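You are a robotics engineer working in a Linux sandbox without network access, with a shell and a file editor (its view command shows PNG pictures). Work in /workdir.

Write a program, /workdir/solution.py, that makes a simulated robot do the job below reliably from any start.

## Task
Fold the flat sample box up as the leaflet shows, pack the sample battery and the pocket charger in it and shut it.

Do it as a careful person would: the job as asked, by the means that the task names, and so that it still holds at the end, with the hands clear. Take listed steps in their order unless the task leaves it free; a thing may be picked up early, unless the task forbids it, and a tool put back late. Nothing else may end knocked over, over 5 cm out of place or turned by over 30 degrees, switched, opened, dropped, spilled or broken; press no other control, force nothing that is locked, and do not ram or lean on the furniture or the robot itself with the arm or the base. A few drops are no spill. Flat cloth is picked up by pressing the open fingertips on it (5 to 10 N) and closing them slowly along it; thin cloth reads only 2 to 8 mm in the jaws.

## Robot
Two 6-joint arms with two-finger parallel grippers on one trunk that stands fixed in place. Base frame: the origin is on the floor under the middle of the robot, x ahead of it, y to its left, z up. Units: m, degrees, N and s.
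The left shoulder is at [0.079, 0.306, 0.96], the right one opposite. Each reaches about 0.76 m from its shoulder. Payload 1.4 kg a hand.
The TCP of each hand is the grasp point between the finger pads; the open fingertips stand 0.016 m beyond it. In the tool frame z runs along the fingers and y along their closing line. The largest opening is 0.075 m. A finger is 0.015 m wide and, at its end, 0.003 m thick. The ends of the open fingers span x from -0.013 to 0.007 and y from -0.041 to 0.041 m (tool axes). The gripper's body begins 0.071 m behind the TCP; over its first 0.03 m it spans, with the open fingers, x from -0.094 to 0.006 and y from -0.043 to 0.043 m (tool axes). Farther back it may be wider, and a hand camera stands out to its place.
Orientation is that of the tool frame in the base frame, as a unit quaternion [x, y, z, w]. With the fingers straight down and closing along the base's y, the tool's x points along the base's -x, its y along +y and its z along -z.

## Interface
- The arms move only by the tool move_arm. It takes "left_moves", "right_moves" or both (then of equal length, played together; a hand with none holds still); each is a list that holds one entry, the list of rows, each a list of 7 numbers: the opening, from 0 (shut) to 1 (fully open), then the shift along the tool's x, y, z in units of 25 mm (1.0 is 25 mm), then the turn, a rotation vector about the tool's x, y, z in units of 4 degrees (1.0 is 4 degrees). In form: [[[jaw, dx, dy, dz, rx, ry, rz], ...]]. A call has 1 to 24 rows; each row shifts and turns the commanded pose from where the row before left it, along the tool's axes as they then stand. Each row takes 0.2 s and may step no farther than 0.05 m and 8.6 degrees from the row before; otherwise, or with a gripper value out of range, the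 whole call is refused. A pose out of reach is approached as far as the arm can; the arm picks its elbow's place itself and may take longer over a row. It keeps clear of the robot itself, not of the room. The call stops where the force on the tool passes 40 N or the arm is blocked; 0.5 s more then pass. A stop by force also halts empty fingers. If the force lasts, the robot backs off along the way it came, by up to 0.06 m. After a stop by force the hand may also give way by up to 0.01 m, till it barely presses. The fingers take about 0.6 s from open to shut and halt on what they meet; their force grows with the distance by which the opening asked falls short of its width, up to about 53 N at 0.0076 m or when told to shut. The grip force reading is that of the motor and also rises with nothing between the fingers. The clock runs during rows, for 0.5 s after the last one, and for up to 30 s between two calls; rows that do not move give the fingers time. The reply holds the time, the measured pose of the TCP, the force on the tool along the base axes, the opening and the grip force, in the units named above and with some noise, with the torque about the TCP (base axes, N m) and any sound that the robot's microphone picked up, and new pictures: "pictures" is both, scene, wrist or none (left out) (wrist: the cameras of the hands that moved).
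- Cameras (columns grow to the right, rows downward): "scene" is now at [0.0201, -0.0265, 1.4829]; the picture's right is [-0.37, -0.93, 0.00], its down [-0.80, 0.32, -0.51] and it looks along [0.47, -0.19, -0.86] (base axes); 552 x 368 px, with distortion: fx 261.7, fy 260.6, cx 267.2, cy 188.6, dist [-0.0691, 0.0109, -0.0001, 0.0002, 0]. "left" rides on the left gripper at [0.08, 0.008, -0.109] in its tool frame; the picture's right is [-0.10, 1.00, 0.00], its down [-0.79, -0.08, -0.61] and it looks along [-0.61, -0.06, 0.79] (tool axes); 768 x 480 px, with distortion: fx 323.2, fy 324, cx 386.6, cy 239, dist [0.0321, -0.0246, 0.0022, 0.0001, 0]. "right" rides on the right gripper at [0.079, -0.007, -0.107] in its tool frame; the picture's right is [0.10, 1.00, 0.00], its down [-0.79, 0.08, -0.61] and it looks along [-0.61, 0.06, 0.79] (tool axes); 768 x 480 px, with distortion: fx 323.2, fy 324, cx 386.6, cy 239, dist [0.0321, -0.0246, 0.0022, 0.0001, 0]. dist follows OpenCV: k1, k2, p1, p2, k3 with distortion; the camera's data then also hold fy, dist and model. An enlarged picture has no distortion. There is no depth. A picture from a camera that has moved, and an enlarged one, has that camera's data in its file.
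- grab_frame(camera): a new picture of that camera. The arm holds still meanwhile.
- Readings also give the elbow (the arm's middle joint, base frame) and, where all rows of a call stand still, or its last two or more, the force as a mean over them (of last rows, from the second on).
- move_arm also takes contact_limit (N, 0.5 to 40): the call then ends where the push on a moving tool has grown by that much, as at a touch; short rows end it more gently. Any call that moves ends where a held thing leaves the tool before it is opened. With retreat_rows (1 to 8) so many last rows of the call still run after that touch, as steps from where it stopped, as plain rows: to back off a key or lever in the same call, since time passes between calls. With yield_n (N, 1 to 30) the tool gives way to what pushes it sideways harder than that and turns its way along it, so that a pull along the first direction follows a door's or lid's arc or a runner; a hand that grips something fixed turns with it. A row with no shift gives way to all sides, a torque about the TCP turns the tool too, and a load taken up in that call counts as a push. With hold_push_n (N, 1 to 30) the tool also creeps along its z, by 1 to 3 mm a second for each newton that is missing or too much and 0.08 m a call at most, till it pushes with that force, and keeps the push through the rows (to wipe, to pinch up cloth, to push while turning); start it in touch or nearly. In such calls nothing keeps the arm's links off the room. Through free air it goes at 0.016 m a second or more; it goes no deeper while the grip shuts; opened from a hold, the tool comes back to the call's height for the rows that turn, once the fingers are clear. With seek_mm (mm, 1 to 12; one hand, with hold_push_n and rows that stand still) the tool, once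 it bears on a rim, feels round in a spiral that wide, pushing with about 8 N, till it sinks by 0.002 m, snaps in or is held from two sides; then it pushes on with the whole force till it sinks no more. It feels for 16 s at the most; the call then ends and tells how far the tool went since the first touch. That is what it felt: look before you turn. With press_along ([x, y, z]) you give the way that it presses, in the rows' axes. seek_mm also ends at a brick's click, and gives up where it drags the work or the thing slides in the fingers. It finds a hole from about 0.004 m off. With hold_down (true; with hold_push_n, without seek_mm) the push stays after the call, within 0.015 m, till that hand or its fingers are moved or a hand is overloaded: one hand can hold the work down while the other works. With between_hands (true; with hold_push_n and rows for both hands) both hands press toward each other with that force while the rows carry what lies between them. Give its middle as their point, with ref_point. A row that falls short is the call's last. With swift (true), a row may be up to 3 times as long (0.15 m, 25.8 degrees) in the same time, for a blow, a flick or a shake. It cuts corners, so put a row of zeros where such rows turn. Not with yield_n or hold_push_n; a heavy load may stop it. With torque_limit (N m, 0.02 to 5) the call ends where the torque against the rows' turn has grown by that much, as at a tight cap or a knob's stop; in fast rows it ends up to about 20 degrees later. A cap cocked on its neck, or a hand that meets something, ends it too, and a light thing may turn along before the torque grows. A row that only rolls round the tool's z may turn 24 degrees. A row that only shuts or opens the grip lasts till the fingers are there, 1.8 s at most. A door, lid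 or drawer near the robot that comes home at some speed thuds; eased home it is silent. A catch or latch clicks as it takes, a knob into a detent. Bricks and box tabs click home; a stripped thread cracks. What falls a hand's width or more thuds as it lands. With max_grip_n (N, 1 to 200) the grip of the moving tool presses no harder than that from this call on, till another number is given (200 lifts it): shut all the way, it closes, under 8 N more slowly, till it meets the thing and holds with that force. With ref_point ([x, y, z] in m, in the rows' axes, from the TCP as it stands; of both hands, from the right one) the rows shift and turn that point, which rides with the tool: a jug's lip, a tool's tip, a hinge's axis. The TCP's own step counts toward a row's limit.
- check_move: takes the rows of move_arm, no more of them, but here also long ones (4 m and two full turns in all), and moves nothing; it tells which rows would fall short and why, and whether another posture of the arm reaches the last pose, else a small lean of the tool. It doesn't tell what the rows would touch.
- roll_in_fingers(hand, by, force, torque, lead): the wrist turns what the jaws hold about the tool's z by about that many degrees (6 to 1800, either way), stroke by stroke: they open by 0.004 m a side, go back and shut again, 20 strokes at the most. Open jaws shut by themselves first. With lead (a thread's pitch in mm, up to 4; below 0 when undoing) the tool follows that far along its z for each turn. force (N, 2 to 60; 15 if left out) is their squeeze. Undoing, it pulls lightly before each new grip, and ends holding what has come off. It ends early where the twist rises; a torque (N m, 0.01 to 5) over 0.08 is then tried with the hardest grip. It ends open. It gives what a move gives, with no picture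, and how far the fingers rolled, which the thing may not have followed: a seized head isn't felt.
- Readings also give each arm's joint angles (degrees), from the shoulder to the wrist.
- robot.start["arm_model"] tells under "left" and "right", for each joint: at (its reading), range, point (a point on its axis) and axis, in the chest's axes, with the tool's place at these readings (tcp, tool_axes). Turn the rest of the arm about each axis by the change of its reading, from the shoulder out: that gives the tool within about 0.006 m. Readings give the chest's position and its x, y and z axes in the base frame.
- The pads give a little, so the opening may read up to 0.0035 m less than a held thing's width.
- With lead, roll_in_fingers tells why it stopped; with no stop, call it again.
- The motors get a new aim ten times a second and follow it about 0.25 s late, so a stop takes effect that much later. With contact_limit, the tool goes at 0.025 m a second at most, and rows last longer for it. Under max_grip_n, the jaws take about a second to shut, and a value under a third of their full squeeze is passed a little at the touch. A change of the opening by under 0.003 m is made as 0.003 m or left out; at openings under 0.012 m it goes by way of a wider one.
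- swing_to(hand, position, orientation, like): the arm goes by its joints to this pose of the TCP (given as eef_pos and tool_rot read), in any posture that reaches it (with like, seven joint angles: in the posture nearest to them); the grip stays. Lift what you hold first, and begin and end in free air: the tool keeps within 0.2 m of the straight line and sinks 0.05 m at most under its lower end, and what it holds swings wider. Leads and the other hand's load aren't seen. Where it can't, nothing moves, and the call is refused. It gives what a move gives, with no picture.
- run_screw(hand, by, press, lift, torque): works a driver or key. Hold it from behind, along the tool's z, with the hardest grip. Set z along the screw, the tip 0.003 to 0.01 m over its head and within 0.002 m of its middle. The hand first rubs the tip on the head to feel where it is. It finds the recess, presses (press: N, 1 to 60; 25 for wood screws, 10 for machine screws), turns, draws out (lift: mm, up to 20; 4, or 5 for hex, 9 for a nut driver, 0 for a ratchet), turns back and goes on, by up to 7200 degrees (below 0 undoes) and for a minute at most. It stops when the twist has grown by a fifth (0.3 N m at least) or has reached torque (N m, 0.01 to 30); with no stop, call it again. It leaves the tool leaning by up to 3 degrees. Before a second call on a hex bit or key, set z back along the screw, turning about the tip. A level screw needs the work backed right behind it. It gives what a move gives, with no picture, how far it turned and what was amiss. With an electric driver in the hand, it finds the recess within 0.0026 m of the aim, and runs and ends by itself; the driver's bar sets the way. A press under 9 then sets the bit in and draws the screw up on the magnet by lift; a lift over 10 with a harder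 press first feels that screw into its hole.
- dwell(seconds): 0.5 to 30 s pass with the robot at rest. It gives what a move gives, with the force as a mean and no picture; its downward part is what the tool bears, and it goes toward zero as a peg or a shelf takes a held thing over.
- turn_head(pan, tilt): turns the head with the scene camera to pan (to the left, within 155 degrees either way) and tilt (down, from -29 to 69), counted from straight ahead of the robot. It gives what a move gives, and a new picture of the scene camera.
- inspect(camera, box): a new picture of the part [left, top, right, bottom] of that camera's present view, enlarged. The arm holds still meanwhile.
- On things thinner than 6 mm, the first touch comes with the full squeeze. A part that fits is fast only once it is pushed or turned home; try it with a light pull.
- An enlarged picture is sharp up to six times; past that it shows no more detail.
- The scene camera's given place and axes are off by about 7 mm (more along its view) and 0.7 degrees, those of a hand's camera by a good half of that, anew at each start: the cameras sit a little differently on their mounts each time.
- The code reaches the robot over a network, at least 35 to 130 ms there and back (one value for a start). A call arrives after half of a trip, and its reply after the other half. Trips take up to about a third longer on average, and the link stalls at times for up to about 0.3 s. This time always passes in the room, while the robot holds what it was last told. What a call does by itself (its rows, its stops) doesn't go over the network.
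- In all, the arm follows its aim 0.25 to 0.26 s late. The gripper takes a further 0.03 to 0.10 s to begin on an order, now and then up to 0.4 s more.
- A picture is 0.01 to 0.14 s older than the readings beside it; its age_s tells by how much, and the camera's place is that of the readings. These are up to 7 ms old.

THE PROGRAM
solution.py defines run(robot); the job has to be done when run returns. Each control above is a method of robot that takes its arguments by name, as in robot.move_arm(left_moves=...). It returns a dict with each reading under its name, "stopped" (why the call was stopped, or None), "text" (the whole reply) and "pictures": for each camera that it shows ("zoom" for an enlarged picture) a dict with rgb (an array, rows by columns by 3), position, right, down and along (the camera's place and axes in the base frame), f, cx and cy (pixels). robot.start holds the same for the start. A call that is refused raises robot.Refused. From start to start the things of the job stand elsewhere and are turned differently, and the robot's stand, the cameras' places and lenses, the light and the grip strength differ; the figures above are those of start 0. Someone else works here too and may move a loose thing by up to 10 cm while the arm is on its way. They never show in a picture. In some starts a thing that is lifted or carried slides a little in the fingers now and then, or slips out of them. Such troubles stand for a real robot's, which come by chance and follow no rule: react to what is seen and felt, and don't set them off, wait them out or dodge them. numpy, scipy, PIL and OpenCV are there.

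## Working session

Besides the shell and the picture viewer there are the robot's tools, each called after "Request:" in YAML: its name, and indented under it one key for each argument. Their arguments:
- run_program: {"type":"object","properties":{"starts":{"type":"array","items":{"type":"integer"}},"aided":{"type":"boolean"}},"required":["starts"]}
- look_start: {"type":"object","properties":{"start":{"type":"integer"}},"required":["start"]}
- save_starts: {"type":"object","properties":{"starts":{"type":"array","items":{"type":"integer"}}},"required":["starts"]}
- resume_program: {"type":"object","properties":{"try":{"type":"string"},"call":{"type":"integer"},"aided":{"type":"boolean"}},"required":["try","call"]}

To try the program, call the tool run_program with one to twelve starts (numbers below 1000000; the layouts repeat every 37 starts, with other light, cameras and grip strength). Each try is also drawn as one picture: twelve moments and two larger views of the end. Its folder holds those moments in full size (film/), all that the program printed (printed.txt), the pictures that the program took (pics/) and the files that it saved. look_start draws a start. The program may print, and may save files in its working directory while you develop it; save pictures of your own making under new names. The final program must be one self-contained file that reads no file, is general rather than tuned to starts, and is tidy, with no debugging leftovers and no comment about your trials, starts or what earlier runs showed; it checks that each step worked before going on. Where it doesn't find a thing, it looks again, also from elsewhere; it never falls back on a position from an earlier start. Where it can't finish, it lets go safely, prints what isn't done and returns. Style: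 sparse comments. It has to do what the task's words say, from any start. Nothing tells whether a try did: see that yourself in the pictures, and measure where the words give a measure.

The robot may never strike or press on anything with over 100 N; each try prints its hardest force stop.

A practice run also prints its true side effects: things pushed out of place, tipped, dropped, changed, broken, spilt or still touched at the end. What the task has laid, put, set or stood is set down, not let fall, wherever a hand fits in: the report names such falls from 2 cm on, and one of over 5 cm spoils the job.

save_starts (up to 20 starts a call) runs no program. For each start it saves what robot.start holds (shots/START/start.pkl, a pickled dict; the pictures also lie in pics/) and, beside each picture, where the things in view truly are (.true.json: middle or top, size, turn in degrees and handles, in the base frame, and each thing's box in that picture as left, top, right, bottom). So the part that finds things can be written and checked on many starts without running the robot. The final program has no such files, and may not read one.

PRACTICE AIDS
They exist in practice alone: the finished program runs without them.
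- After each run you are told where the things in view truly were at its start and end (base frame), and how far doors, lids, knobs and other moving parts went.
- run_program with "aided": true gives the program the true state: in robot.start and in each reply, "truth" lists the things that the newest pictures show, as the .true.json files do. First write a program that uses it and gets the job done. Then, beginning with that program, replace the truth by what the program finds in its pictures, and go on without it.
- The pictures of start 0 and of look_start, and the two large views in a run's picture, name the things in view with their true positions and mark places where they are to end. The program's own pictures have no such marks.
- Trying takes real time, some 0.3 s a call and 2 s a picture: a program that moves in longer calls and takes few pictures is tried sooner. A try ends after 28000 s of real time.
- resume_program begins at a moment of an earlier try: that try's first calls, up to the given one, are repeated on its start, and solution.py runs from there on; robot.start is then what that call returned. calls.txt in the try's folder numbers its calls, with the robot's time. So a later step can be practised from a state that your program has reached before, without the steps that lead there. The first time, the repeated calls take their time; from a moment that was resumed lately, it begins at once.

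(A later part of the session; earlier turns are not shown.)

Request:
run_program:
  starts: [32,69,106,34,71,108,145,67,68,70,72,73]
  aided: true

```text
start 32: the program ran to its end; ended at 1287 s after 534 calls; force stops 0; side effects: none; picture: runs/104_start32/film.png
truly, at the start (base frame, m): flat sample box middle [0.379, -0.116, 0.741], turned 161.0 degrees; sample battery middle [0.393, 0.264, 0.748], turned -80.0 degrees; flat sample box inside top [0.378, -0.117, 0.743], turned 161.0 degrees; pocket charger middle [0.391, -0.451, 0.749], turned -38.0 degrees; flat sample box right front ear middle [0.3, 0.009, 0.741], turned to -0.0 degrees (shut 90.0, open 0.0); flat sample box lid middle [0.318, -0.292, 0.741], turned to -0.0 degrees (shut 90.0, open 0.0); flat sample box left lid wing middle [0.415, -0.328, 0.741], turned to 0.0 degrees (shut 90.0, open 0.0); flat sample box lid flap middle [0.29, -0.373, 0.741], turned to -0.0 degrees (shut 90.0, open 0.0); flat sample box right side middle [0.269, -0.078, 0.741], turned to -0.0 degrees (shut 90.0, open 0.0); flat sample box back wall middle [0.348, -0.206, 0.741], turned to -0.0 degrees (shut 90.0, open 0.0); flat sample box left back ear middle [0.458, -0.241, 0.741], turned to 0.0 degrees (shut 90.0, open 0.0); flat sample box right lid wing middle [0.219, -0.261, 0.741], turned to 0.0 degrees (shut 90.0, open 0.0); flat sample box front wall middle [0.41, -0.025, 0.741], turned to -0.0 degrees (shut 90.0, open 0.0); flat sample box wall top middle [0.42, 0.005, 0.741], turned to -0.0 degrees (shut 90.0, open 0.0); flat sample box inner wall middle [0.431, 0.036, 0.741], turned to -0.0 degrees (shut 90.0, open 0.0); flat sample box right back ear middle [0.239, -0.166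, 0.741], turned to 0.0 degrees (shut 90.0, open 0.0)
truly, at the end (base frame, m): flat sample box middle [0.402, 0.037, 0.741], turned 177.0 degrees; sample battery middle [0.367, 0.031, 0.751], turned 176.0 degrees
truly, parts that move: flat sample box right front ear turns from 90 (shut) to 0 (open) degrees: -0 at the start, -4.6 to 151.6 on the way, 89.6 at the end; flat sample box lid turns from 90 (shut) to 0 (open) degrees: -0 at the start, -0 to 92 on the way, 92 at the end; flat sample box left lid wing turns from 90 (shut) to 0 (open) degrees: 0 at the start, 0 to 150.7 on the way, 89.3 at the end; flat sample box lid flap turns from 90 (shut) to 0 (open) degrees: -0 at the start, -15.9 to 113.3 on the way, 87.8 at the end; flat sample box right side turns from 90 (shut) to 0 (open) degrees: -0 at the start, -0 to 136.4 on the way, 89.3 at the end; flat sample box back wall turns from 90 (shut) to 0 (open) degrees: -0 at the start, -0.1 to 90.4 on the way, 87.8 at the end; flat sample box left back ear turns from 90 (shut) to 0 (open) degrees: 0 at the start, -2.4 to 146.9 on the way, 89.5 at the end; flat sample box right lid wing turns from 90 (shut) to 0 (open) degrees: 0 at the start, 0 to 151.3 on the way, 89.5 at the end
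The box is folded, packed and shut.
END box 0.402 -0.037 3 err(5,-5,1.3) S+~90 S-~90 FE+~90 FE-=90 fr~90 top~81 in~98 BE+~90 BE-~89 bk~87 lid~93 flap~75 W+~90 W-~90 534 calls

start 69: the program ran to its end; ended at 1318 s after 561 calls; force stops 0; side effects: none; picture: runs/104_start69/film.png
truly, at the start (base frame, m): flat sample box middle [0.379, -0.116, 0.741], turned 161.0 degrees; sample battery middle [0.393, 0.264, 0.748], turned -80.0 degrees; flat sample box inside top [0.378, -0.117, 0.743], turned 161.0 degrees; pocket charger middle [0.391, -0.451, 0.749], turned -38.0 degrees; flat sample box right front ear middle [0.3, 0.009, 0.741], turned to -0.0 degrees (shut 90.0, open 0.0); flat sample box right side middle [0.269, -0.078, 0.741], turned to -0.0 degrees (shut 90.0, open 0.0); flat sample box back wall middle [0.348, -0.206, 0.741], turned to -0.0 degrees (shut 90.0, open 0.0); flat sample box lid middle [0.318, -0.292, 0.741], turned to -0.0 degrees (shut 90.0, open 0.0); flat sample box front wall middle [0.41, -0.025, 0.741], turned to -0.0 degrees (shut 90.0, open 0.0); flat sample box wall top middle [0.42, 0.005, 0.741], turned to -0.0 degrees (shut 90.0, open 0.0); flat sample box inner wall middle [0.431, 0.036, 0.741], turned to -0.0 degrees (shut 90.0, open 0.0); flat sample box right back ear middle [0.239, -0.166, 0.741], turned to 0.0 degrees (shut 90.0, open 0.0); flat sample box right lid wing middle [0.219, -0.261, 0.741], turned to 0.0 degrees (shut 90.0, open 0.0); flat sample box left back ear middle [0.458, -0.241, 0.741], turned to 0.0 degrees (shut 90.0, open 0.0); flat sample box left lid wing middle [0.415, -0.328, 0.741], turned to 0.0 degrees (shut 90.0, open 0.0); flat sample box lid flap middle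 [0.29, -0.373, 0.741], turned to -0.0 degrees (shut 90.0, open 0.0)
truly, at the end (base frame, m): flat sample box middle [0.432, -0.029, 0.741], turned 179.0 degrees; sample battery middle [0.398, -0.035, 0.751], turned 179.0 degrees
truly, parts that move: flat sample box right front ear turns from 90 (shut) to 0 (open) degrees: -0 at the start, -4.9 to 150.8 on the way, 89.6 at the end; flat sample box right side turns from 90 (shut) to 0 (open) degrees: -0 at the start, -0 to 136 on the way, 89.9 at the end; flat sample box back wall turns from 90 (shut) to 0 (open) degrees: -0 at the start, -1.2 to 90.4 on the way, 87.8 at the end; flat sample box lid turns from 90 (shut) to 0 (open) degrees: -0 at the start, -0.1 to 92.2 on the way, 92.2 at the end; flat sample box front wall turns from 90 (shut) to 0 (open) degrees: -0 at the start, -0.1 to 90.9 on the way, 89.6 at the end; flat sample box wall top turns from 90 (shut) to 0 (open) degrees: -0 at the start, -0.2 to 96.6 on the way, 83.5 at the end; flat sample box inner wall turns from 90 (shut) to 0 (open) degrees: -0 at the start, -0.2 to 97 on the way, 95.7 at the end; flat sample box right back ear turns from 90 (shut) to 0 (open) degrees: 0 at the start, -4.9 to 151.1 on the way, 89.5 at the end
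Hitch: stopped in row 2 (left hand): the held thing left the tool; the commanded pose is now the measured one
The box is folded, packed and shut.
END box 0.432 0.029 1 err(-1,-0,-1.8) S+~90 S-~90 FE+~90 FE-~90 fr~90 top~81 in~98 BE+~91 BE-~93 bk~87 lid~93 flap~105 W+~90 W-~90 561 calls

start 106: the program ran to its end; ended at 1282 s after 541 calls; force stops 0; side effects: none; picture: runs/104_start106/film.png
truly, at the start (base frame, m): flat sample box middle [0.379, -0.116, 0.741], turned 161.0 degrees; sample battery middle [0.393, 0.264, 0.748], turned -80.0 degrees; flat sample box inside top [0.378, -0.117, 0.743], turned 161.0 degrees; pocket charger middle [0.391, -0.451, 0.749], turned -38.0 degrees; flat sample box right front ear middle [0.3, 0.009, 0.741], turned to -0.0 degrees (shut 90.0, open 0.0); flat sample box lid middle [0.318, -0.292, 0.741], turned to -0.0 degrees (shut 90.0, open 0.0); flat sample box back wall middle [0.348, -0.206, 0.741], turned to -0.0 degrees (shut 90.0, open 0.0); flat sample box right lid wing middle [0.219, -0.261, 0.741], turned to 0.0 degrees (shut 90.0, open 0.0); flat sample box right back ear middle [0.239, -0.166, 0.741], turned to 0.0 degrees (shut 90.0, open 0.0); flat sample box right side middle [0.269, -0.078, 0.741], turned to -0.0 degrees (shut 90.0, open 0.0); flat sample box lid flap middle [0.29, -0.373, 0.741], turned to -0.0 degrees (shut 90.0, open 0.0); flat sample box left lid wing middle [0.415, -0.328, 0.741], turned to 0.0 degrees (shut 90.0, open 0.0); flat sample box wall top middle [0.42, 0.005, 0.741], turned to -0.0 degrees (shut 90.0, open 0.0); flat sample box inner wall middle [0.431, 0.036, 0.741], turned to -0.0 degrees (shut 90.0, open 0.0); flat sample box front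 wall middle [0.41, -0.025, 0.741], turned to -0.0 degrees (shut 90.0, open 0.0); flat sample box left back ear middle [0.458, -0.241, 0.741], turned to 0.0 degrees (shut 90.0, open 0.0)
truly, at the end (base frame, m): flat sample box middle [0.402, 0.027, 0.741], turned 178.0 degrees; sample battery middle [0.37, 0.024, 0.751], turned 178.0 degrees
truly, parts that move: flat sample box right front ear turns from 90 (shut) to 0 (open) degrees: -0 at the start, -4.8 to 150.1 on the way, 89.6 at the end; flat sample box lid turns from 90 (shut) to 0 (open) degrees: -0 at the start, -0 to 92.1 on the way, 92.1 at the end; flat sample box back wall turns from 90 (shut) to 0 (open) degrees: -0 at the start, -0.2 to 90.4 on the way, 87.8 at the end; flat sample box right lid wing turns from 90 (shut) to 0 (open) degrees: 0 at the start, 0 to 150.7 on the way, 89 at the end; flat sample box right back ear turns from 90 (shut) to 0 (open) degrees: 0 at the start, -4.7 to 150.7 on the way, 89.4 at the end; flat sample box right side turns from 90 (shut) to 0 (open) degrees: -0 at the start, -0 to 137 on the way, 89.3 at the end; flat sample box lid flap turns from 90 (shut) to 0 (open) degrees: -0 at the start, -16.2 to 111.8 on the way, 87.6 at the end; flat sample box left lid wing turns from 90 (shut) to 0 (open) degrees: 0 at the start, 0 to 151 on the way, 89.4 at the end
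Hitch: row 1 (row 1: the arm can't take that pose from this posture; short by 0.0 m and 6.0 degrees)
The box is folded, packed and shut.
END box 0.402 -0.027 2 err(4,-14,0.1) S+~90 S-~90 FE+~90 FE-=90 fr~90 top~81 in~98 BE+~89 BE-~89 bk~87 lid~93 flap~75 W+~90 W-~89 541 calls

start 34: the program ran to its end; ended at 1224 s after 536 calls; force stops 0; side effects: none; picture: runs/104_start34/film.png
truly, at the start (base frame, m): flat sample box middle [0.303, -0.137, 0.741], turned 18.0 degrees; sample battery middle [0.341, 0.173, 0.748], turned 43.0 degrees; flat sample box inside top [0.303, -0.135, 0.743], turned 18.0 degrees; pocket charger middle [0.279, -0.44, 0.749], turned -172.0 degrees; flat sample box lid middle [0.245, 0.04, 0.741], turned to -0.0 degrees (shut 90.0, open 0.0); flat sample box back wall middle [0.274, -0.046, 0.741], turned to -0.0 degrees (shut 90.0, open 0.0); flat sample box right lid wing middle [0.343, 0.075, 0.741], turned to 0.0 degrees (shut 90.0, open 0.0); flat sample box inner wall middle [0.353, -0.289, 0.741], turned to -0.0 degrees (shut 90.0, open 0.0); flat sample box lid flap middle [0.219, 0.122, 0.741], turned to -0.0 degrees (shut 90.0, open 0.0); flat sample box right back ear middle [0.384, -0.013, 0.741], turned to 0.0 degrees (shut 90.0, open 0.0); flat sample box left lid wing middle [0.146, 0.011, 0.741], turned to 0.0 degrees (shut 90.0, open 0.0); flat sample box wall top middle [0.343, -0.259, 0.741], turned to -0.0 degrees (shut 90.0, open 0.0); flat sample box left back ear middle [0.165, -0.085, 0.741], turned to 0.0 degrees (shut 90.0, open 0.0); flat sample box left front ear middle [0.222, -0.261, 0.741], turned to -0.0 degrees (shut 90.0, open 0.0); flat sample box front wall middle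 [0.333, -0.228, 0.741], turned to -0.0 degrees (shut 90.0, open 0.0); flat sample box right side middle [0.413, -0.101, 0.741], turned to -0.0 degrees (shut 90.0, open 0.0)
truly, at the end (base frame, m): sample battery middle [0.374, -0.049, 0.751], turned -2.0 degrees; pocket charger middle [0.444, -0.049, 0.752], turned -1.0 degrees
truly, parts that move: flat sample box lid turns from 90 (shut) to 0 (open) degrees: -0 at the start, -0 to 92.7 on the way, 92.7 at the end; flat sample box back wall turns from 90 (shut) to 0 (open) degrees: -0 at the start, -0.9 to 90.4 on the way, 87.8 at the end; flat sample box right lid wing turns from 90 (shut) to 0 (open) degrees: 0 at the start, 0 to 151.1 on the way, 89.2 at the end; flat sample box inner wall turns from 90 (shut) to 0 (open) degrees: -0 at the start, -0 to 107.1 on the way, 96.3 at the end; flat sample box lid flap turns from 90 (shut) to 0 (open) degrees: -0 at the start, -15.3 to 110 on the way, 85.9 at the end; flat sample box right back ear turns from 90 (shut) to 0 (open) degrees: 0 at the start, 0 to 149.2 on the way, 89.4 at the end; flat sample box left lid wing turns from 90 (shut) to 0 (open) degrees: 0 at the start, 0 to 149.9 on the way, 88.8 at the end; flat sample box wall top turns from 90 (shut) to 0 (open) degrees: -0 at the start, -0.1 to 96.4 on the way, 84.1 at the end
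The box is folded, packed and shut.
END box 0.408 -0.054 -1 err(13,15,-0.1) S+~90 S-~90 FE+~90 FE-~90 fr~90 top~81 in~98 BE+~92 BE-~92 bk~90 lid~90 flap~66 W+~92 W-~89 536 calls

start 71: the program ran to its end; ended at 1243 s after 547 calls; force stops 1, the hardest at 40 N; side effects: none; picture: runs/104_start71/film.png
truly, at the start (base frame, m): flat sample box middle [0.303, -0.137, 0.741], turned 18.0 degrees; sample battery middle [0.341, 0.173, 0.748], turned 43.0 degrees; flat sample box inside top [0.303, -0.135, 0.743], turned 18.0 degrees; pocket charger middle [0.279, -0.44, 0.749], turned -172.0 degrees; flat sample box lid middle [0.245, 0.04, 0.741], turned to -0.0 degrees (shut 90.0, open 0.0); flat sample box back wall middle [0.274, -0.046, 0.741], turned to -0.0 degrees (shut 90.0, open 0.0); flat sample box right lid wing middle [0.343, 0.075, 0.741], turned to 0.0 degrees (shut 90.0, open 0.0); flat sample box right back ear middle [0.384, -0.013, 0.741], turned to 0.0 degrees (shut 90.0, open 0.0); flat sample box lid flap middle [0.219, 0.122, 0.741], turned to -0.0 degrees (shut 90.0, open 0.0); flat sample box left lid wing middle [0.146, 0.011, 0.741], turned to 0.0 degrees (shut 90.0, open 0.0); flat sample box left back ear middle [0.165, -0.085, 0.741], turned to 0.0 degrees (shut 90.0, open 0.0); flat sample box left front ear middle [0.222, -0.261, 0.741], turned to -0.0 degrees (shut 90.0, open 0.0); flat sample box wall top middle [0.343, -0.259, 0.741], turned to -0.0 degrees (shut 90.0, open 0.0); flat sample box front wall middle [0.333, -0.228, 0.741], turned to -0.0 degrees (shut 90.0, open 0.0); flat sample box inner wall middle [0.353, -0.289, 0.741], turned to -0.0 degrees (shut 90.0, open 0.0); flat sample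 box right side middle [0.413, -0.101, 0.741], turned to -0.0 degrees (shut 90.0, open 0.0)
truly, at the end (base frame, m): flat sample box middle [0.411, -0.057, 0.741], turned -2.0 degrees; sample battery middle [0.38, -0.05, 0.751], turned -1.0 degrees; pocket charger middle [0.447, -0.048, 0.752], turned -2.0 degrees; flat sample box wall top middle [0.409, -0.12, 0.8], turned to 86.2 degrees (shut 90.0, open 0.0); flat sample box front wall middle [0.409, -0.123, 0.771], turned to 89.5 degrees (shut 90.0, open 0.0)
truly, parts that move: flat sample box lid turns from 90 (shut) to 0 (open) degrees: -0 at the start, -0 to 95.1 on the way, 95 at the end; flat sample box back wall turns from 90 (shut) to 0 (open) degrees: -0 at the start, -0.9 to 90.4 on the way, 88 at the end; flat sample box right lid wing turns from 90 (shut) to 0 (open) degrees: 0 at the start, 0 to 151.5 on the way, 89.2 at the end; flat sample box right back ear turns from 90 (shut) to 0 (open) degrees: 0 at the start, 0 to 148.6 on the way, 89.4 at the end; flat sample box lid flap turns from 90 (shut) to 0 (open) degrees: -0 at the start, -17 to 108.8 on the way, 84.8 at the end; flat sample box left lid wing turns from 90 (shut) to 0 (open) degrees: 0 at the start, 0 to 151.2 on the way, 89.5 at the end; flat sample box left back ear turns from 90 (shut) to 0 (open) degrees: 0 at the start, -7.4 to 150 on the way, 89.5 at the end; flat sample box left front ear turns from 90 (shut) to 0 (open) degrees: -0 at the start, -7.4 to 150.2 on the way, 89.6 at the end
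Hitch: stopped in row 12 (right hand): the force on the tool passed its limit at 40 N (the readings are from after the stop); the commanded pose is now the measured one
The box is folded, packed and shut.
END box 0.411 -0.057 -2 err(2,4,-0.2) S+~90 S-~90 FE+~90 FE-=90 fr=90 top=86(est 81) in~98 BE+~91 BE-~92 bk~96 lid~84 flap~71 W+~92 W-~89 547 calls

start 108: the program ran to its end; ended at 1220 s after 526 calls; force stops 0; side effects: none; picture: runs/104_start108/film.png
truly, at the start (base frame, m): flat sample box middle [0.303, -0.137, 0.741], turned 18.0 degrees; sample battery middle [0.341, 0.173, 0.748], turned 43.0 degrees; flat sample box inside top [0.303, -0.135, 0.743], turned 18.0 degrees; pocket charger middle [0.279, -0.44, 0.749], turned -172.0 degrees; flat sample box lid middle [0.245, 0.04, 0.741], turned to -0.0 degrees (shut 90.0, open 0.0); flat sample box back wall middle [0.274, -0.046, 0.741], turned to -0.0 degrees (shut 90.0, open 0.0); flat sample box right lid wing middle [0.343, 0.075, 0.741], turned to 0.0 degrees (shut 90.0, open 0.0); flat sample box right back ear middle [0.384, -0.013, 0.741], turned to 0.0 degrees (shut 90.0, open 0.0); flat sample box lid flap middle [0.219, 0.122, 0.741], turned to -0.0 degrees (shut 90.0, open 0.0); flat sample box left lid wing middle [0.146, 0.011, 0.741], turned to 0.0 degrees (shut 90.0, open 0.0); flat sample box left back ear middle [0.165, -0.085, 0.741], turned to 0.0 degrees (shut 90.0, open 0.0); flat sample box left front ear middle [0.222, -0.261, 0.741], turned to -0.0 degrees (shut 90.0, open 0.0); flat sample box right side middle [0.413, -0.101, 0.741], turned to -0.0 degrees (shut 90.0, open 0.0); flat sample box wall top middle [0.343, -0.259, 0.741], turned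 to -0.0 degrees (shut 90.0, open 0.0); flat sample box inner wall middle [0.353, -0.289, 0.741], turned to -0.0 degrees (shut 90.0, open 0.0); flat sample box front wall middle [0.333, -0.228, 0.741], turned to -0.0 degrees (shut 90.0, open 0.0)
truly, at the end (base frame, m): flat sample box middle [0.412, -0.054, 0.741], turned -1.0 degrees; sample battery middle [0.377, -0.052, 0.751], turned 0.0 degrees; pocket charger middle [0.449, -0.052, 0.752], turned -1.0 degrees; flat sample box wall top middle [0.411, -0.118, 0.8], turned to 86.9 degrees (shut 90.0, open 0.0)
truly, parts that move: flat sample box lid turns from 90 (shut) to 0 (open) degrees: -0 at the start, -0 to 92 on the way, 92 at the end; flat sample box back wall turns from 90 (shut) to 0 (open) degrees: -0 at the start, -0.9 to 90.4 on the way, 87.8 at the end; flat sample box right lid wing turns from 90 (shut) to 0 (open) degrees: 0 at the start, 0 to 151.5 on the way, 89.3 at the end; flat sample box right back ear turns from 90 (shut) to 0 (open) degrees: 0 at the start, 0 to 150.4 on the way, 89.4 at the end; flat sample box lid flap turns from 90 (shut) to 0 (open) degrees: -0 at the start, -14.7 to 106.4 on the way, 86.7 at the end; flat sample box left lid wing turns from 90 (shut) to 0 (open) degrees: 0 at the start, 0 to 150.3 on the way, 89.1 at the end; flat sample box left back ear turns from 90 (shut) to 0 (open) degrees: 0 at the start, -6.5 to 150.5 on the way, 89.5 at the end; flat sample box left front ear turns from 90 (shut) to 0 (open) degrees: -0 at the start, -6.5 to 149.8 on the way, 89.6 at the end
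The box is folded, packed and shut.
END box 0.412 -0.054 -1 err(8,5,-0.5) S+~90 S-~90 FE+~90 FE-=90 fr~90 top=87(est 81) in~98 BE+~92 BE-~81 bk~88 lid~92 flap~90 W+~91 W-~89 526 calls

start 145: the program ran to its end; ended at 1282 s after 550 calls; force stops 0; side effects: none; picture: runs/104_start145/film.png
truly, at the start (base frame, m): flat sample box middle [0.303, -0.137, 0.741], turned 18.0 degrees; sample battery middle [0.341, 0.173, 0.748], turned 43.0 degrees; flat sample box inside top [0.303, -0.135, 0.743], turned 18.0 degrees; pocket charger middle [0.279, -0.44, 0.749], turned -172.0 degrees; flat sample box back wall middle [0.274, -0.046, 0.741], turned to -0.0 degrees (shut 90.0, open 0.0); flat sample box lid middle [0.245, 0.04, 0.741], turned to -0.0 degrees (shut 90.0, open 0.0); flat sample box left front ear middle [0.222, -0.261, 0.741], turned to -0.0 degrees (shut 90.0, open 0.0); flat sample box wall top middle [0.343, -0.259, 0.741], turned to -0.0 degrees (shut 90.0, open 0.0); flat sample box inner wall middle [0.353, -0.289, 0.741], turned to -0.0 degrees (shut 90.0, open 0.0); flat sample box front wall middle [0.333, -0.228, 0.741], turned to -0.0 degrees (shut 90.0, open 0.0); flat sample box right lid wing middle [0.343, 0.075, 0.741], turned to 0.0 degrees (shut 90.0, open 0.0); flat sample box right back ear middle [0.384, -0.013, 0.741], turned to 0.0 degrees (shut 90.0, open 0.0); flat sample box left lid wing middle [0.146, 0.011, 0.741], turned to 0.0 degrees (shut 90.0, open 0.0); flat sample box left back ear middle [0.165, -0.085, 0.741], turned to 0.0 degrees (shut 90.0, open 0.0); flat sample box lid flap middle [0.219, 0.122, 0.741], turned to -0.0 degrees (shut 90.0, open 0.0); flat sample box left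 side middle [0.193, -0.173, 0.741], turned to -0.0 degrees (shut 90.0, open 0.0)
truly, at the end (base frame, m): sample battery middle [0.38, -0.039, 0.751], turned -1.0 degrees; pocket charger middle [0.452, -0.042, 0.752], turned -1.0 degrees
truly, parts that move: flat sample box back wall turns from 90 (shut) to 0 (open) degrees: -0 at the start, -0.9 to 90.4 on the way, 87.8 at the end; flat sample box lid turns from 90 (shut) to 0 (open) degrees: -0 at the start, -0 to 92.1 on the way, 92.1 at the end; flat sample box left front ear turns from 90 (shut) to 0 (open) degrees: -0 at the start, -6.2 to 149.9 on the way, 89.6 at the end; flat sample box wall top turns from 90 (shut) to 0 (open) degrees: -0 at the start, -0.1 to 97.8 on the way, 85.8 at the end; flat sample box inner wall turns from 90 (shut) to 0 (open) degrees: -0 at the start, -0 to 97.5 on the way, 94.6 at the end; flat sample box front wall turns from 90 (shut) to 0 (open) degrees: -0 at the start, -0 to 91 on the way, 89.6 at the end; flat sample box right lid wing turns from 90 (shut) to 0 (open) degrees: 0 at the start, 0 to 151.9 on the way, 89.6 at the end; flat sample box right back ear turns from 90 (shut) to 0 (open) degrees: 0 at the start, -2 to 146.9 on the way, 89.4 at the end
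The box is folded, packed and shut.
END box 0.413 -0.047 -2 err(7,4,1.8) S+~90 S-~90 FE+~90 FE-=90 fr~90 top~81 in~98 BE+~91 BE-~81 bk~90 lid~91 flap~65 W+~92 W-~89 550 calls

start 67: the program ran to its end; ended at 1157 s after 486 calls; force stops 0; side effects: none; picture: runs/104_start67/film.png
truly, at the start (base frame, m): flat sample box middle [0.396, 0.0, 0.741], turned -2.0 degrees; sample battery middle [0.34, 0.341, 0.748], turned 102.0 degrees; flat sample box inside top [0.396, 0.002, 0.743], turned -2.0 degrees; pocket charger middle [0.266, -0.291, 0.749], turned 128.0 degrees; flat sample box left front ear middle [0.278, -0.089, 0.741], turned to -0.0 degrees (shut 90.0, open 0.0); flat sample box front wall middle [0.393, -0.096, 0.741], turned to -0.0 degrees (shut 90.0, open 0.0); flat sample box wall top middle [0.392, -0.128, 0.741], turned to -0.0 degrees (shut 90.0, open 0.0); flat sample box inner wall middle [0.391, -0.16, 0.741], turned to -0.0 degrees (shut 90.0, open 0.0); flat sample box left side middle [0.28, 0.004, 0.741], turned to -0.0 degrees (shut 90.0, open 0.0); flat sample box right front ear middle [0.508, -0.096, 0.741], turned to -0.0 degrees (shut 90.0, open 0.0); flat sample box left back ear middle [0.284, 0.097, 0.741], turned to 0.0 degrees (shut 90.0, open 0.0); flat sample box back wall middle [0.399, 0.096, 0.741], turned to -0.0 degrees (shut 90.0, open 0.0); flat sample box right side middle [0.512, -0.004, 0.741], turned to -0.0 degrees (shut 90.0, open 0.0); flat sample box right back ear middle [0.515, 0.089, 0.741], turned to 0.0 degrees (shut 90.0, open 0.0); flat sample box left lid wing middle [0.299, 0.193, 0.741], turned to 0.0 degrees (shut 90.0, open 0.0); flat sample box lid middle [0.402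, 0.186, 0.741], turned to -0.0 degrees (shut 90.0, open 0.0)
truly, at the end (base frame, m): flat sample box middle [0.411, -0.056, 0.741], turned -1.0 degrees; sample battery middle [0.377, -0.05, 0.751], turned -1.0 degrees; flat sample box wall top middle [0.41, -0.12, 0.8], turned to 83.0 degrees (shut 90.0, open 0.0)
truly, parts that move: flat sample box left front ear turns from 90 (shut) to 0 (open) degrees: -0 at the start, -3.3 to 151.3 on the way, 89.6 at the end; flat sample box front wall turns from 90 (shut) to 0 (open) degrees: -0 at the start, -0 to 91.2 on the way, 89.6 at the end; flat sample box wall top turns from 90 (shut) to 0 (open) degrees: -0 at the start, -0.1 to 96.8 on the way, 83 at the end; flat sample box inner wall turns from 90 (shut) to 0 (open) degrees: -0 at the start, -0 to 97.8 on the way, 96.5 at the end; flat sample box left side turns from 90 (shut) to 0 (open) degrees: -0 at the start, -0 to 135.5 on the way, 89.6 at the end; flat sample box right front ear turns from 90 (shut) to 0 (open) degrees: -0 at the start, -2.9 to 151.2 on the way, 89.6 at the end; flat sample box left back ear turns from 90 (shut) to 0 (open) degrees: 0 at the start, -3.3 to 151.1 on the way, 89.4 at the end; flat sample box back wall turns from 90 (shut) to 0 (open) degrees: -0 at the start, -0.4 to 90.4 on the way, 87.9 at the end
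The box is folded, packed and shut.
END box 0.411 -0.056 -1 err(-6,7,0.8) S+~90 S-~90 FE+~90 FE-=90 fr~90 top=83 in~98 BE+~92 BE-~93 bk~90 lid~92 flap~63 W+~89 W-~89 486 calls

start 68: the program ran to its end; ended at 1191 s after 508 calls; force stops 0; side effects: none; picture: runs/104_start68/film.png
truly, at the start (base frame, m): flat sample box middle [0.456, -0.046, 0.741], turned 30.0 degrees; sample battery middle [0.615, 0.312, 0.748], turned -78.0 degrees; flat sample box inside top [0.456, -0.045, 0.743], turned 30.0 degrees; pocket charger middle [0.593, -0.339, 0.749], turned -16.0 degrees; flat sample box lid flap middle [0.319, 0.189, 0.741], turned to -0.0 degrees (shut 90.0, open 0.0); flat sample box right lid wing middle [0.45, 0.169, 0.741], turned to 0.0 degrees (shut 90.0, open 0.0); flat sample box left front ear middle [0.403, -0.184, 0.741], turned to -0.0 degrees (shut 90.0, open 0.0); flat sample box lid middle [0.363, 0.115, 0.741], turned to -0.0 degrees (shut 90.0, open 0.0)
truly, at the end (base frame, m): flat sample box middle [0.408, -0.044, 0.741], turned 1.0 degrees; sample battery middle [0.373, -0.042, 0.751], turned 0.0 degrees; flat sample box wall top middle [0.409, -0.108, 0.8], turned to 87.4 degrees (shut 90.0, open 0.0)
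truly, parts that move: flat sample box lid flap turns from 90 (shut) to 0 (open) degrees: -0 at the start, -16 to 114.9 on the way, 86.9 at the end; flat sample box right lid wing turns from 90 (shut) to 0 (open) degrees: 0 at the start, 0 to 151.1 on the way, 89.3 at the end; flat sample box left front ear turns from 90 (shut) to 0 (open) degrees: -0 at the start, -2.1 to 151.6 on the way, 89.6 at the end; flat sample box lid turns from 90 (shut) to 0 (open) degrees: -0 at the start, -0 to 92.2 on the way, 92.2 at the end; flat sample box back wall turns from 90 (shut) to 0 (open) degrees: -0 at the start, -0.1 to 90.4 on the way, 87.8 at the end; flat sample box right back ear turns from 90 (shut) to 0 (open) degrees: 0 at the start, -2.8 to 145.4 on the way, 89.5 at the end; flat sample box left lid wing turns from 90 (shut) to 0 (open) degrees: 0 at the start, 0 to 150 on the way, 88.9 at the end; flat sample box left back ear turns from 90 (shut) to 0 (open) degrees: 0 at the start, -2.1 to 150.7 on the way, 89.5 at the end
The box is folded, packed and shut.
END box 0.408 -0.044 1 err(-2,1,-1.0) S+~90 S-~90 FE+~90 FE-=90 fr~90 top=87(est 81) in~98 BE+~91 BE-~92 bk~87 lid~93 flap~73 W+~90 W-~89 508 calls

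start 70: the program ran to its end; ended at 1332 s after 571 calls; force stops 0; side effects: none; picture: runs/104_start70/film.png
truly, at the start (base frame, m): flat sample box middle [0.489, -0.154, 0.741], turned 13.0 degrees; sample battery middle [0.422, 0.27, 0.748], turned -117.0 degrees; flat sample box inside top [0.488, -0.152, 0.743], turned 13.0 degrees; pocket charger middle [0.497, -0.441, 0.749], turned -161.0 degrees; flat sample box lid flap middle [0.426, 0.111, 0.741], turned to -0.0 degrees (shut 90.0, open 0.0); flat sample box left front ear middle [0.398, -0.271, 0.741], turned to -0.0 degrees (shut 90.0, open 0.0)
truly, at the end (base frame, m): flat sample box middle [0.406, -0.044, 0.741], turned -1.0 degrees; sample battery middle [0.369, -0.04, 0.751], turned -2.0 degrees; flat sample box wall top middle [0.405, -0.108, 0.8], turned to 80.2 degrees (shut 90.0, open 0.0); flat sample box front wall middle [0.405, -0.111, 0.771], turned to 89.6 degrees (shut 90.0, open 0.0); flat sample box inner wall middle [0.405, -0.104, 0.772], turned to 99.0 degrees (shut 90.0, open 0.0)
truly, parts that move: flat sample box lid flap turns from 90 (shut) to 0 (open) degrees: -0 at the start, -14.1 to 114.5 on the way, 84.7 at the end; flat sample box left front ear turns from 90 (shut) to 0 (open) degrees: -0 at the start, -2.8 to 150.6 on the way, 89.6 at the end; flat sample box inner wall turns from 90 (shut) to 0 (open) degrees: -0 at the start, -0 to 100.4 on the way, 99 at the end; flat sample box wall top turns from 90 (shut) to 0 (open) degrees: -0 at the start, -0.1 to 97.2 on the way, 80.2 at the end; flat sample box left side turns from 90 (shut) to 0 (open) degrees: -0 at the start, -0 to 135.2 on the way, 89.8 at the end; flat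 sample box front wall turns from 90 (shut) to 0 (open) degrees: -0 at the start, -0 to 91.1 on the way, 89.6 at the end; flat sample box lid turns from 90 (shut) to 0 (open) degrees: -0 at the start, -0.1 to 95.1 on the way, 95.1 at the end; flat sample box left lid wing turns from 90 (shut) to 0 (open) degrees: 0 at the start, 0 to 149.9 on the way, 88.9 at the end
Hitch: stopped in row 2 (right hand): the arm was blocked (hand on something outside); the commanded pose is now the measured one
The box is folded, packed and shut.
END box 0.406 -0.044 -1 err(-5,-7,-0.1) S+~90 S-~90 FE+~90 FE-=90 fr=90 top=80 in=99 BE+~92 BE-~93 bk~90 lid~91 flap~64 W+~91 W-~89 571 calls

start 72: the program ran to its end; ended at 1159 s after 496 calls; force stops 0; side effects: none; picture: runs/104_start72/film.png
truly, at the start (base frame, m): flat sample box middle [0.419, 0.033, 0.741], turned 4.0 degrees; sample battery middle [0.364, 0.459, 0.748], turned -125.0 degrees; flat sample box inside top [0.419, 0.035, 0.743], turned 4.0 degrees; pocket charger middle [0.407, -0.251, 0.749], turned 12.0 degrees; flat sample box left front ear middle [0.31, -0.067, 0.741], turned to -0.0 degrees (shut 90.0, open 0.0); flat sample box wall top middle [0.428, -0.095, 0.741], turned to -0.0 degrees (shut 90.0, open 0.0); flat sample box inner wall middle [0.43, -0.126, 0.741], turned to -0.0 degrees (shut 90.0, open 0.0); flat sample box front wall middle [0.426, -0.062, 0.741], turned to -0.0 degrees (shut 90.0, open 0.0); flat sample box left side middle [0.303, 0.025, 0.741], turned to -0.0 degrees (shut 90.0, open 0.0); flat sample box left lid wing middle [0.302, 0.215, 0.741], turned to 0.0 degrees (shut 90.0, open 0.0); flat sample box left back ear middle [0.297, 0.118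, 0.741], turned to 0.0 degrees (shut 90.0, open 0.0); flat sample box lid middle [0.406, 0.219, 0.741], turned to -0.0 degrees (shut 90.0, open 0.0); flat sample box back wall middle [0.412, 0.129, 0.741], turned to -0.0 degrees (shut 90.0, open 0.0); flat sample box right front ear middle [0.541, -0.051, 0.741], turned to -0.0 degrees (shut 90.0, open 0.0); flat sample box lid flap middle [0.4, 0.305, 0.741], turned to -0.0 degrees (shut 90.0, open 0.0); flat sample box right side middle [0.534, 0.041, 0.741], turned to -0.0 degrees (shut 90.0, open 0.0)
truly, at the end (base frame, m): flat sample box middle [0.408, -0.051, 0.741], turned 0.0 degrees; sample battery middle [0.372, -0.046, 0.751], turned -179.0 degrees; pocket charger middle [0.443, -0.045, 0.752], turned 0.0 degrees; flat sample box left front ear middle [0.35, -0.114, 0.771], turned to 89.6 degrees (shut 90.0, open 0.0); flat sample box wall top middle [0.408, -0.114, 0.8], turned to 81.3 degrees (shut 90.0, open 0.0)
truly, parts that move: flat sample box left front ear turns from 90 (shut) to 0 (open) degrees: -0 at the start, -7.4 to 150.8 on the way, 89.6 at the end; flat sample box wall top turns from 90 (shut) to 0 (open) degrees: -0 at the start, -0.1 to 95.8 on the way, 81.3 at the end; flat sample box inner wall turns from 90 (shut) to 0 (open) degrees: -0 at the start, -0 to 110.7 on the way, 98.9 at the end; flat sample box front wall turns from 90 (shut) to 0 (open) degrees: -0 at the start, -0 to 91.1 on the way, 89.6 at the end; flat sample box left side turns from 90 (shut) to 0 (open) degrees: -0 at the start, -0 to 137.4 on the way, 89.3 at the end; flat sample box left lid wing turns from 90 (shut) to 0 (open) degrees: 0 at the start, 0 to 150.3 on the way, 89.1 at the end; flat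 sample box left back ear turns from 90 (shut) to 0 (open) degrees: 0 at the start, -7.3 to 151.2 on the way, 89.4 at the end; flat sample box lid turns from 90 (shut) to 0 (open) degrees: -0 at the start, -0 to 91.9 on the way, 91.9 at the end
The box is folded, packed and shut.
END box 0.408 -0.051 0 err(-0,1,0.0) S+~90 S-~90 FE+~90 FE-=90 fr~90 top=81 in~98 BE+~84 BE-~85 bk~88 lid~93 flap~75 W+~89 W-~90 496 calls

start 73: the program ran to its end; ended at 1270 s after 529 calls; force stops 0; side effects: none; picture: runs/104_start73/film.png
truly, at the start (base frame, m): flat sample box middle [0.405, -0.103, 0.741], turned 179.0 degrees; sample battery middle [0.456, 0.156, 0.748], turned -108.0 degrees; flat sample box inside top [0.405, -0.105, 0.743], turned 179.0 degrees; pocket charger middle [0.458, -0.457, 0.749], turned -115.0 degrees; flat sample box right front ear middle [0.291, -0.008, 0.741], turned to -0.0 degrees (shut 90.0, open 0.0); flat sample box right side middle [0.289, -0.101, 0.741], turned to -0.0 degrees (shut 90.0, open 0.0); flat sample box wall top middle [0.407, 0.025, 0.741], turned to -0.0 degrees (shut 90.0, open 0.0); flat sample box front wall middle [0.407, -0.008, 0.741], turned to -0.0 degrees (shut 90.0, open 0.0); flat sample box inner wall middle [0.408, 0.057, 0.741], turned to -0.0 degrees (shut 90.0, open 0.0); flat sample box right back ear middle [0.287, -0.194, 0.741], turned to 0.0 degrees (shut 90.0, open 0.0); flat sample box lid flap middle [0.399, -0.375, 0.741], turned to -0.0 degrees (shut 90.0, open 0.0); flat sample box right lid wing middle [0.298, -0.291, 0.741], turned to 0.0 degrees (shut 90.0, open 0.0); flat sample box left front ear middle [0.522, -0.013, 0.741], turned to -0.0 degrees (shut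 90.0, open 0.0); flat sample box back wall middle [0.403, -0.199, 0.741], turned to -0.0 degrees (shut 90.0, open 0.0); flat sample box left side middle [0.52, -0.106, 0.741], turned to -0.0 degrees (shut 90.0, open 0.0); flat sample box lid middle [0.401, -0.29, 0.741], turned to -0.0 degrees (shut 90.0, open 0.0)
truly, at the end (base frame, m): flat sample box middle [0.411, 0.048, 0.741], turned 178.0 degrees; sample battery middle [0.376, 0.045, 0.751], turned 179.0 degrees; flat sample box wall top middle [0.413, 0.111, 0.8], turned to 80.8 degrees (shut 90.0, open 0.0)
truly, parts that move: flat sample box right front ear turns from 90 (shut) to 0 (open) degrees: -0 at the start, -7.9 to 150.9 on the way, 89.6 at the end; flat sample box right side turns from 90 (shut) to 0 (open) degrees: -0 at the start, -0 to 137.8 on the way, 89.3 at the end; flat sample box wall top turns from 90 (shut) to 0 (open) degrees: -0 at the start, -0.1 to 96.8 on the way, 80.8 at the end; flat sample box front wall turns from 90 (shut) to 0 (open) degrees: -0 at the start, -0 to 91.1 on the way, 89.6 at the end; flat sample box inner wall turns from 90 (shut) to 0 (open) degrees: -0 at the start, -0 to 99.9 on the way, 98.4 at the end; flat sample box right back ear turns from 90 (shut) to 0 (open) degrees: 0 at the start, -7.9 to 150.4 on the way, 89.4 at the end; flat sample box lid flap turns from 90 (shut) to 0 (open) degrees: -0 at the start, -18.1 to 117.1 on the way, 87.7 at the end; flat sample box right lid wing turns from 90 (shut) to 0 (open) degrees: 0 at the start, 0 to 150.6 on the way, 89.1 at the end
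The box is folded, packed and shut.
END box 0.411 -0.048 2 err(-7,2,0.4) S+~90 S-~90 FE+~90 FE-=90 fr~90 top=81 in~98 BE+~87 BE-~93 bk~87 lid~93 flap~105 W+~88 W-~90 529 calls
```

```bash
cd /workdir; for s in 71 70 106 69; do echo "#### $s"; grep -n -B7 -A7 "HITCH" runs/104_start$s/log.txt | cut -c1-260; done
```

```text
#### 71
84-[502 1141s] see box 0.412 -0.047 -1 err(1,1,-0.1) S+~90 S-~90 FE+~90 FE-=90 fr~90 top=86(est 81) in~98 BE+~91 BE-~92 bk~29 lid=8 flap=63 W+~92 W-=90 1s
85-[504 1141s] find charger [ 0.45  -0.041 88.125]  err(2,-2,0) z0.752 tilt0
86-[505 1141s] see box 0.412 -0.047 -1 err(1,1,-0.1) S+~90 S-~90 FE+~90 FE-=90 fr~90 top=86(est 81) in~98 BE+~91 BE-~92 bk~29 lid=8 flap=63 W+~92 W-=90 1s
87-[505 1141s] ===== tucking the flap in
88-[530 1201s] see box 0.412 -0.048 -2 err(2,2,-0.1) S+~90 S-~90 FE+~90 FE-=90 fr~90 top=86(est 81) in~98 BE+~91 BE-~92 bk~90 lid~84 flap~74 W+~92 W-~89 4s
89-[530 1201s] ===== shutting the lid
90-[533 1210s] STOPPED stopped in row 12 (right hand): the force on the tool passed its limit at 40 N (the readings are from after the stop); the commanded pose is now the measured one | t: 1210.1 left_eef_pos: [0.2688, 0.5041, 0.983] left_tool_rot: [0.003, 1.
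91:[533 1210s] HITCH ('stopped in row 12 (right hand): the force on the tool passed its limit at 40 N (the readings are from after the stop); the commanded pose is now the measured one',) go:355 < press_lid:1687 < act:2084 < attempt:2061
92-[540 1219s] see box 0.411 -0.056 -2 err(2,3,-0.2) S+~90 S-~90 FE+~90 FE-=90 fr=90 top=86(est 81) in~98 BE+~91 BE-~92 bk~96 lid~84 flap~71 W+~92 W-~89 4s
93-[540 1219s] ===== shutting the lid
94-[547 1243s] see box 0.411 -0.057 -2 err(2,4,-0.2) S+~90 S-~90 FE+~90 FE-=90 fr=90 top=86(est 81) in~98 BE+~91 BE-~92 bk~96 lid~84 flap~71 W+~92 W-~89 3s
95-[547 1243s] END 1264s real {'swing_to': 1, 'move_arm': 762, 'turn_head': 1, 'inspect': 76, 'grab_frame': 14, 'dwell': 192}
#### 70
29-[138 248s] see box 0.383 -0.085 0 err(-5,-10,0.8) S+~82 2s
30-[138 248s] ===== the near side
31-[140 248s] move_box [ 0.41  -0.048 30.   ]
32-[153 282s] see box 0.410 -0.046 21 err(-5,-10,0.2) S+~82 1s
33-[155 282s] move_box [ 0.41  -0.048 30.   ]
34-[166 311s] see box 0.414 -0.040 27 err(-5,-10,0.4) S+~82 1s
35-[178 330s] STOPPED stopped in row 2 (right hand): the arm was blocked (hand on something outside); the commanded pose is now the measured one | t: 329.5 left_eef_pos: [0.4112, 0.0051, 0.7638] left_tool_rot: [-0.034, 0.969, -0.237, 0.065] left_contact_force:
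36:[178 330s] HITCH ('stopped in row 2 (right hand): the arm was blocked (hand on something outside); the commanded pose is now the measured one',) go:355 < lift:1367 < lift_side:1391 < act:2084 < attempt:2061
37-[189 347s] see box 0.415 -0.040 27 err(-4,-10,0.6) S+~82 2s
38-[189 347s] ===== the near side
39-[210 390s] see box 0.417 -0.040 28 err(-4,-10,1.1) S+~82 S-=67 2s
40-[210 390s] ===== the near side
41-[223 434s] see box 0.417 -0.040 29 err(-4,-10,0.1) S+~82 S-~80 1s
42-[223 434s] ===== the far front ear
43-[225 434s] slide_item battery [0.472 0.356]
#### 106
43-[236 486s] move_box [ 0.4   -0.061 25.   ]
44-[245 517s] see box 0.402 -0.043 25 err(5,-15,0.0) S+~78 S-~80 FE+~91 FE-=89 fr~48 top=1 in=1 1s
45-[276 588s] see box 0.405 -0.045 25 err(4,-14,0.4) S+~90 S-~88 FE+~91 FE-=90 fr~88 top~81 in~104 3s
46-[276 588s] ===== the inner wall
47-[285 611s] heard click, click
48-[291 636s] see box 0.406 -0.047 25 err(3,-14,0.4) S+~90 S-~90 FE+~90 FE-=90 fr~90 top=88(est 81) in~98 1s
49-[291 636s] ===== the far back ear
50:[301 669s] HITCH ("row 1 (row 1: the arm can't take that pose from this posture; short by 0.0 m and 6.0 degrees)",) go:355 < crease:1437 < fold_ear:1464 < act:2084 < attempt:2061
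51-[313 690s] see box 0.410 -0.047 25 err(4,-14,0.2) S+~90 S-~90 FE+~90 FE-=90 fr~90 top=88(est 81) in~98 BE+~89 1s
52-[313 690s] ===== the near back ear
53-[315 690s] move_box [0.41  0.057 0.   ]
54-[323 719s] see box 0.409 0.073 0 err(4,-14,0.2) S+~90 S-~90 FE+~90 FE-~90 fr~90 top~81 in~98 BE+~89 1s
55-[337 765s] see box 0.411 0.074 0 err(4,-14,0.2) S+~90 S-~90 FE+~90 FE-~90 fr~90 top~81 in~98 BE+~89 BE-=90 1s
56-[337 765s] ===== lifting the lid
57-[358 812s] see box 0.414 0.074 0 err(4,-14,0.0) S+~90 S-~90 FE+~90 FE-~90 fr~90 top~81 in~98 BE+~89 BE-=90 bk=3 lid=15 3s
#### 69
71-[432 1024s] ===== the flap
72-[446 1068s] see box 0.464 -0.047 10 err(-3,-1,-1.3) S+~90 S-~90 FE+~90 FE-~90 fr~90 top~81 in~98 BE+~91 BE-~93 bk~21 lid=17(est 21) flap=62(est 51) W+~90 W-=90 2s
73-[446 1068s] ===== packing the battery
74-[448 1068s] move_box [ 0.4   -0.048  0.   ]
75-[456 1092s] see box 0.408 -0.046 1 err(-3,1,-0.8) S+~90 S-~90 FE+~90 FE-=90 fr~90 top=83 in~98 BE+~91 BE-~93 bk~21 lid=17(est 21) flap=62(est 51) W+~90 W-=90 1s
76-[458 1092s] carry_in battery
77-[463 1103s] STOPPED stopped in row 2 (left hand): the held thing left the tool; the commanded pose is now the measured one | t: 1102.6 left_eef_pos: [0.3998, 0.4498, 0.7924] left_tool_rot: [-0.087, 0.996, 0.008, 0.003] left_contact_force: [2.1, 1.0, -1.4] l
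78:[463 1103s] HITCH ('stopped in row 2 (left hand): the held thing left the tool; the commanded pose is now the measured one',) go:355 < carry_in:1941 < pack:1978
79-[470 1110s] see box 0.408 -0.046 1 err(-3,1,-0.6) S+~90 S-~90 FE+~90 FE-=90 fr~90 top=83 in~98 BE+~91 BE-~93 bk~21 lid=17(est 21) flap=62(est 51) W+~90 W-=90 1s
80-[470 1110s] ===== packing the battery
81-[472 1110s] find battery [  0.388  -0.451 169.25 ] F err(-14,-4,-2) z0.748 tilt0
82-[473 1110s] carry_in battery
83-[484 1134s] see box 0.408 -0.046 1 err(-3,1,-0.6) S+~90 S-~90 FE+~90 FE-=90 fr~90 top=83 in~98 BE+~91 BE-~93 bk~21 lid=17(est 21) flap=62(est 51) W+~90 W-=90 1s
84-[485 1134s] find battery [ 0.372 -0.038 90.   ]  err(-3,2,-2) z0.751 tilt0
85-[487 1134s] see box 0.408 -0.046 1 err(-3,1,-0.8) S+~90 S-~90 FE+~90 FE-=90 fr~90 top=83 in~98 BE+~91 BE-~93 bk~21 lid=17(est 21) flap=62(est 51) W+~90 W-=90 1s
```

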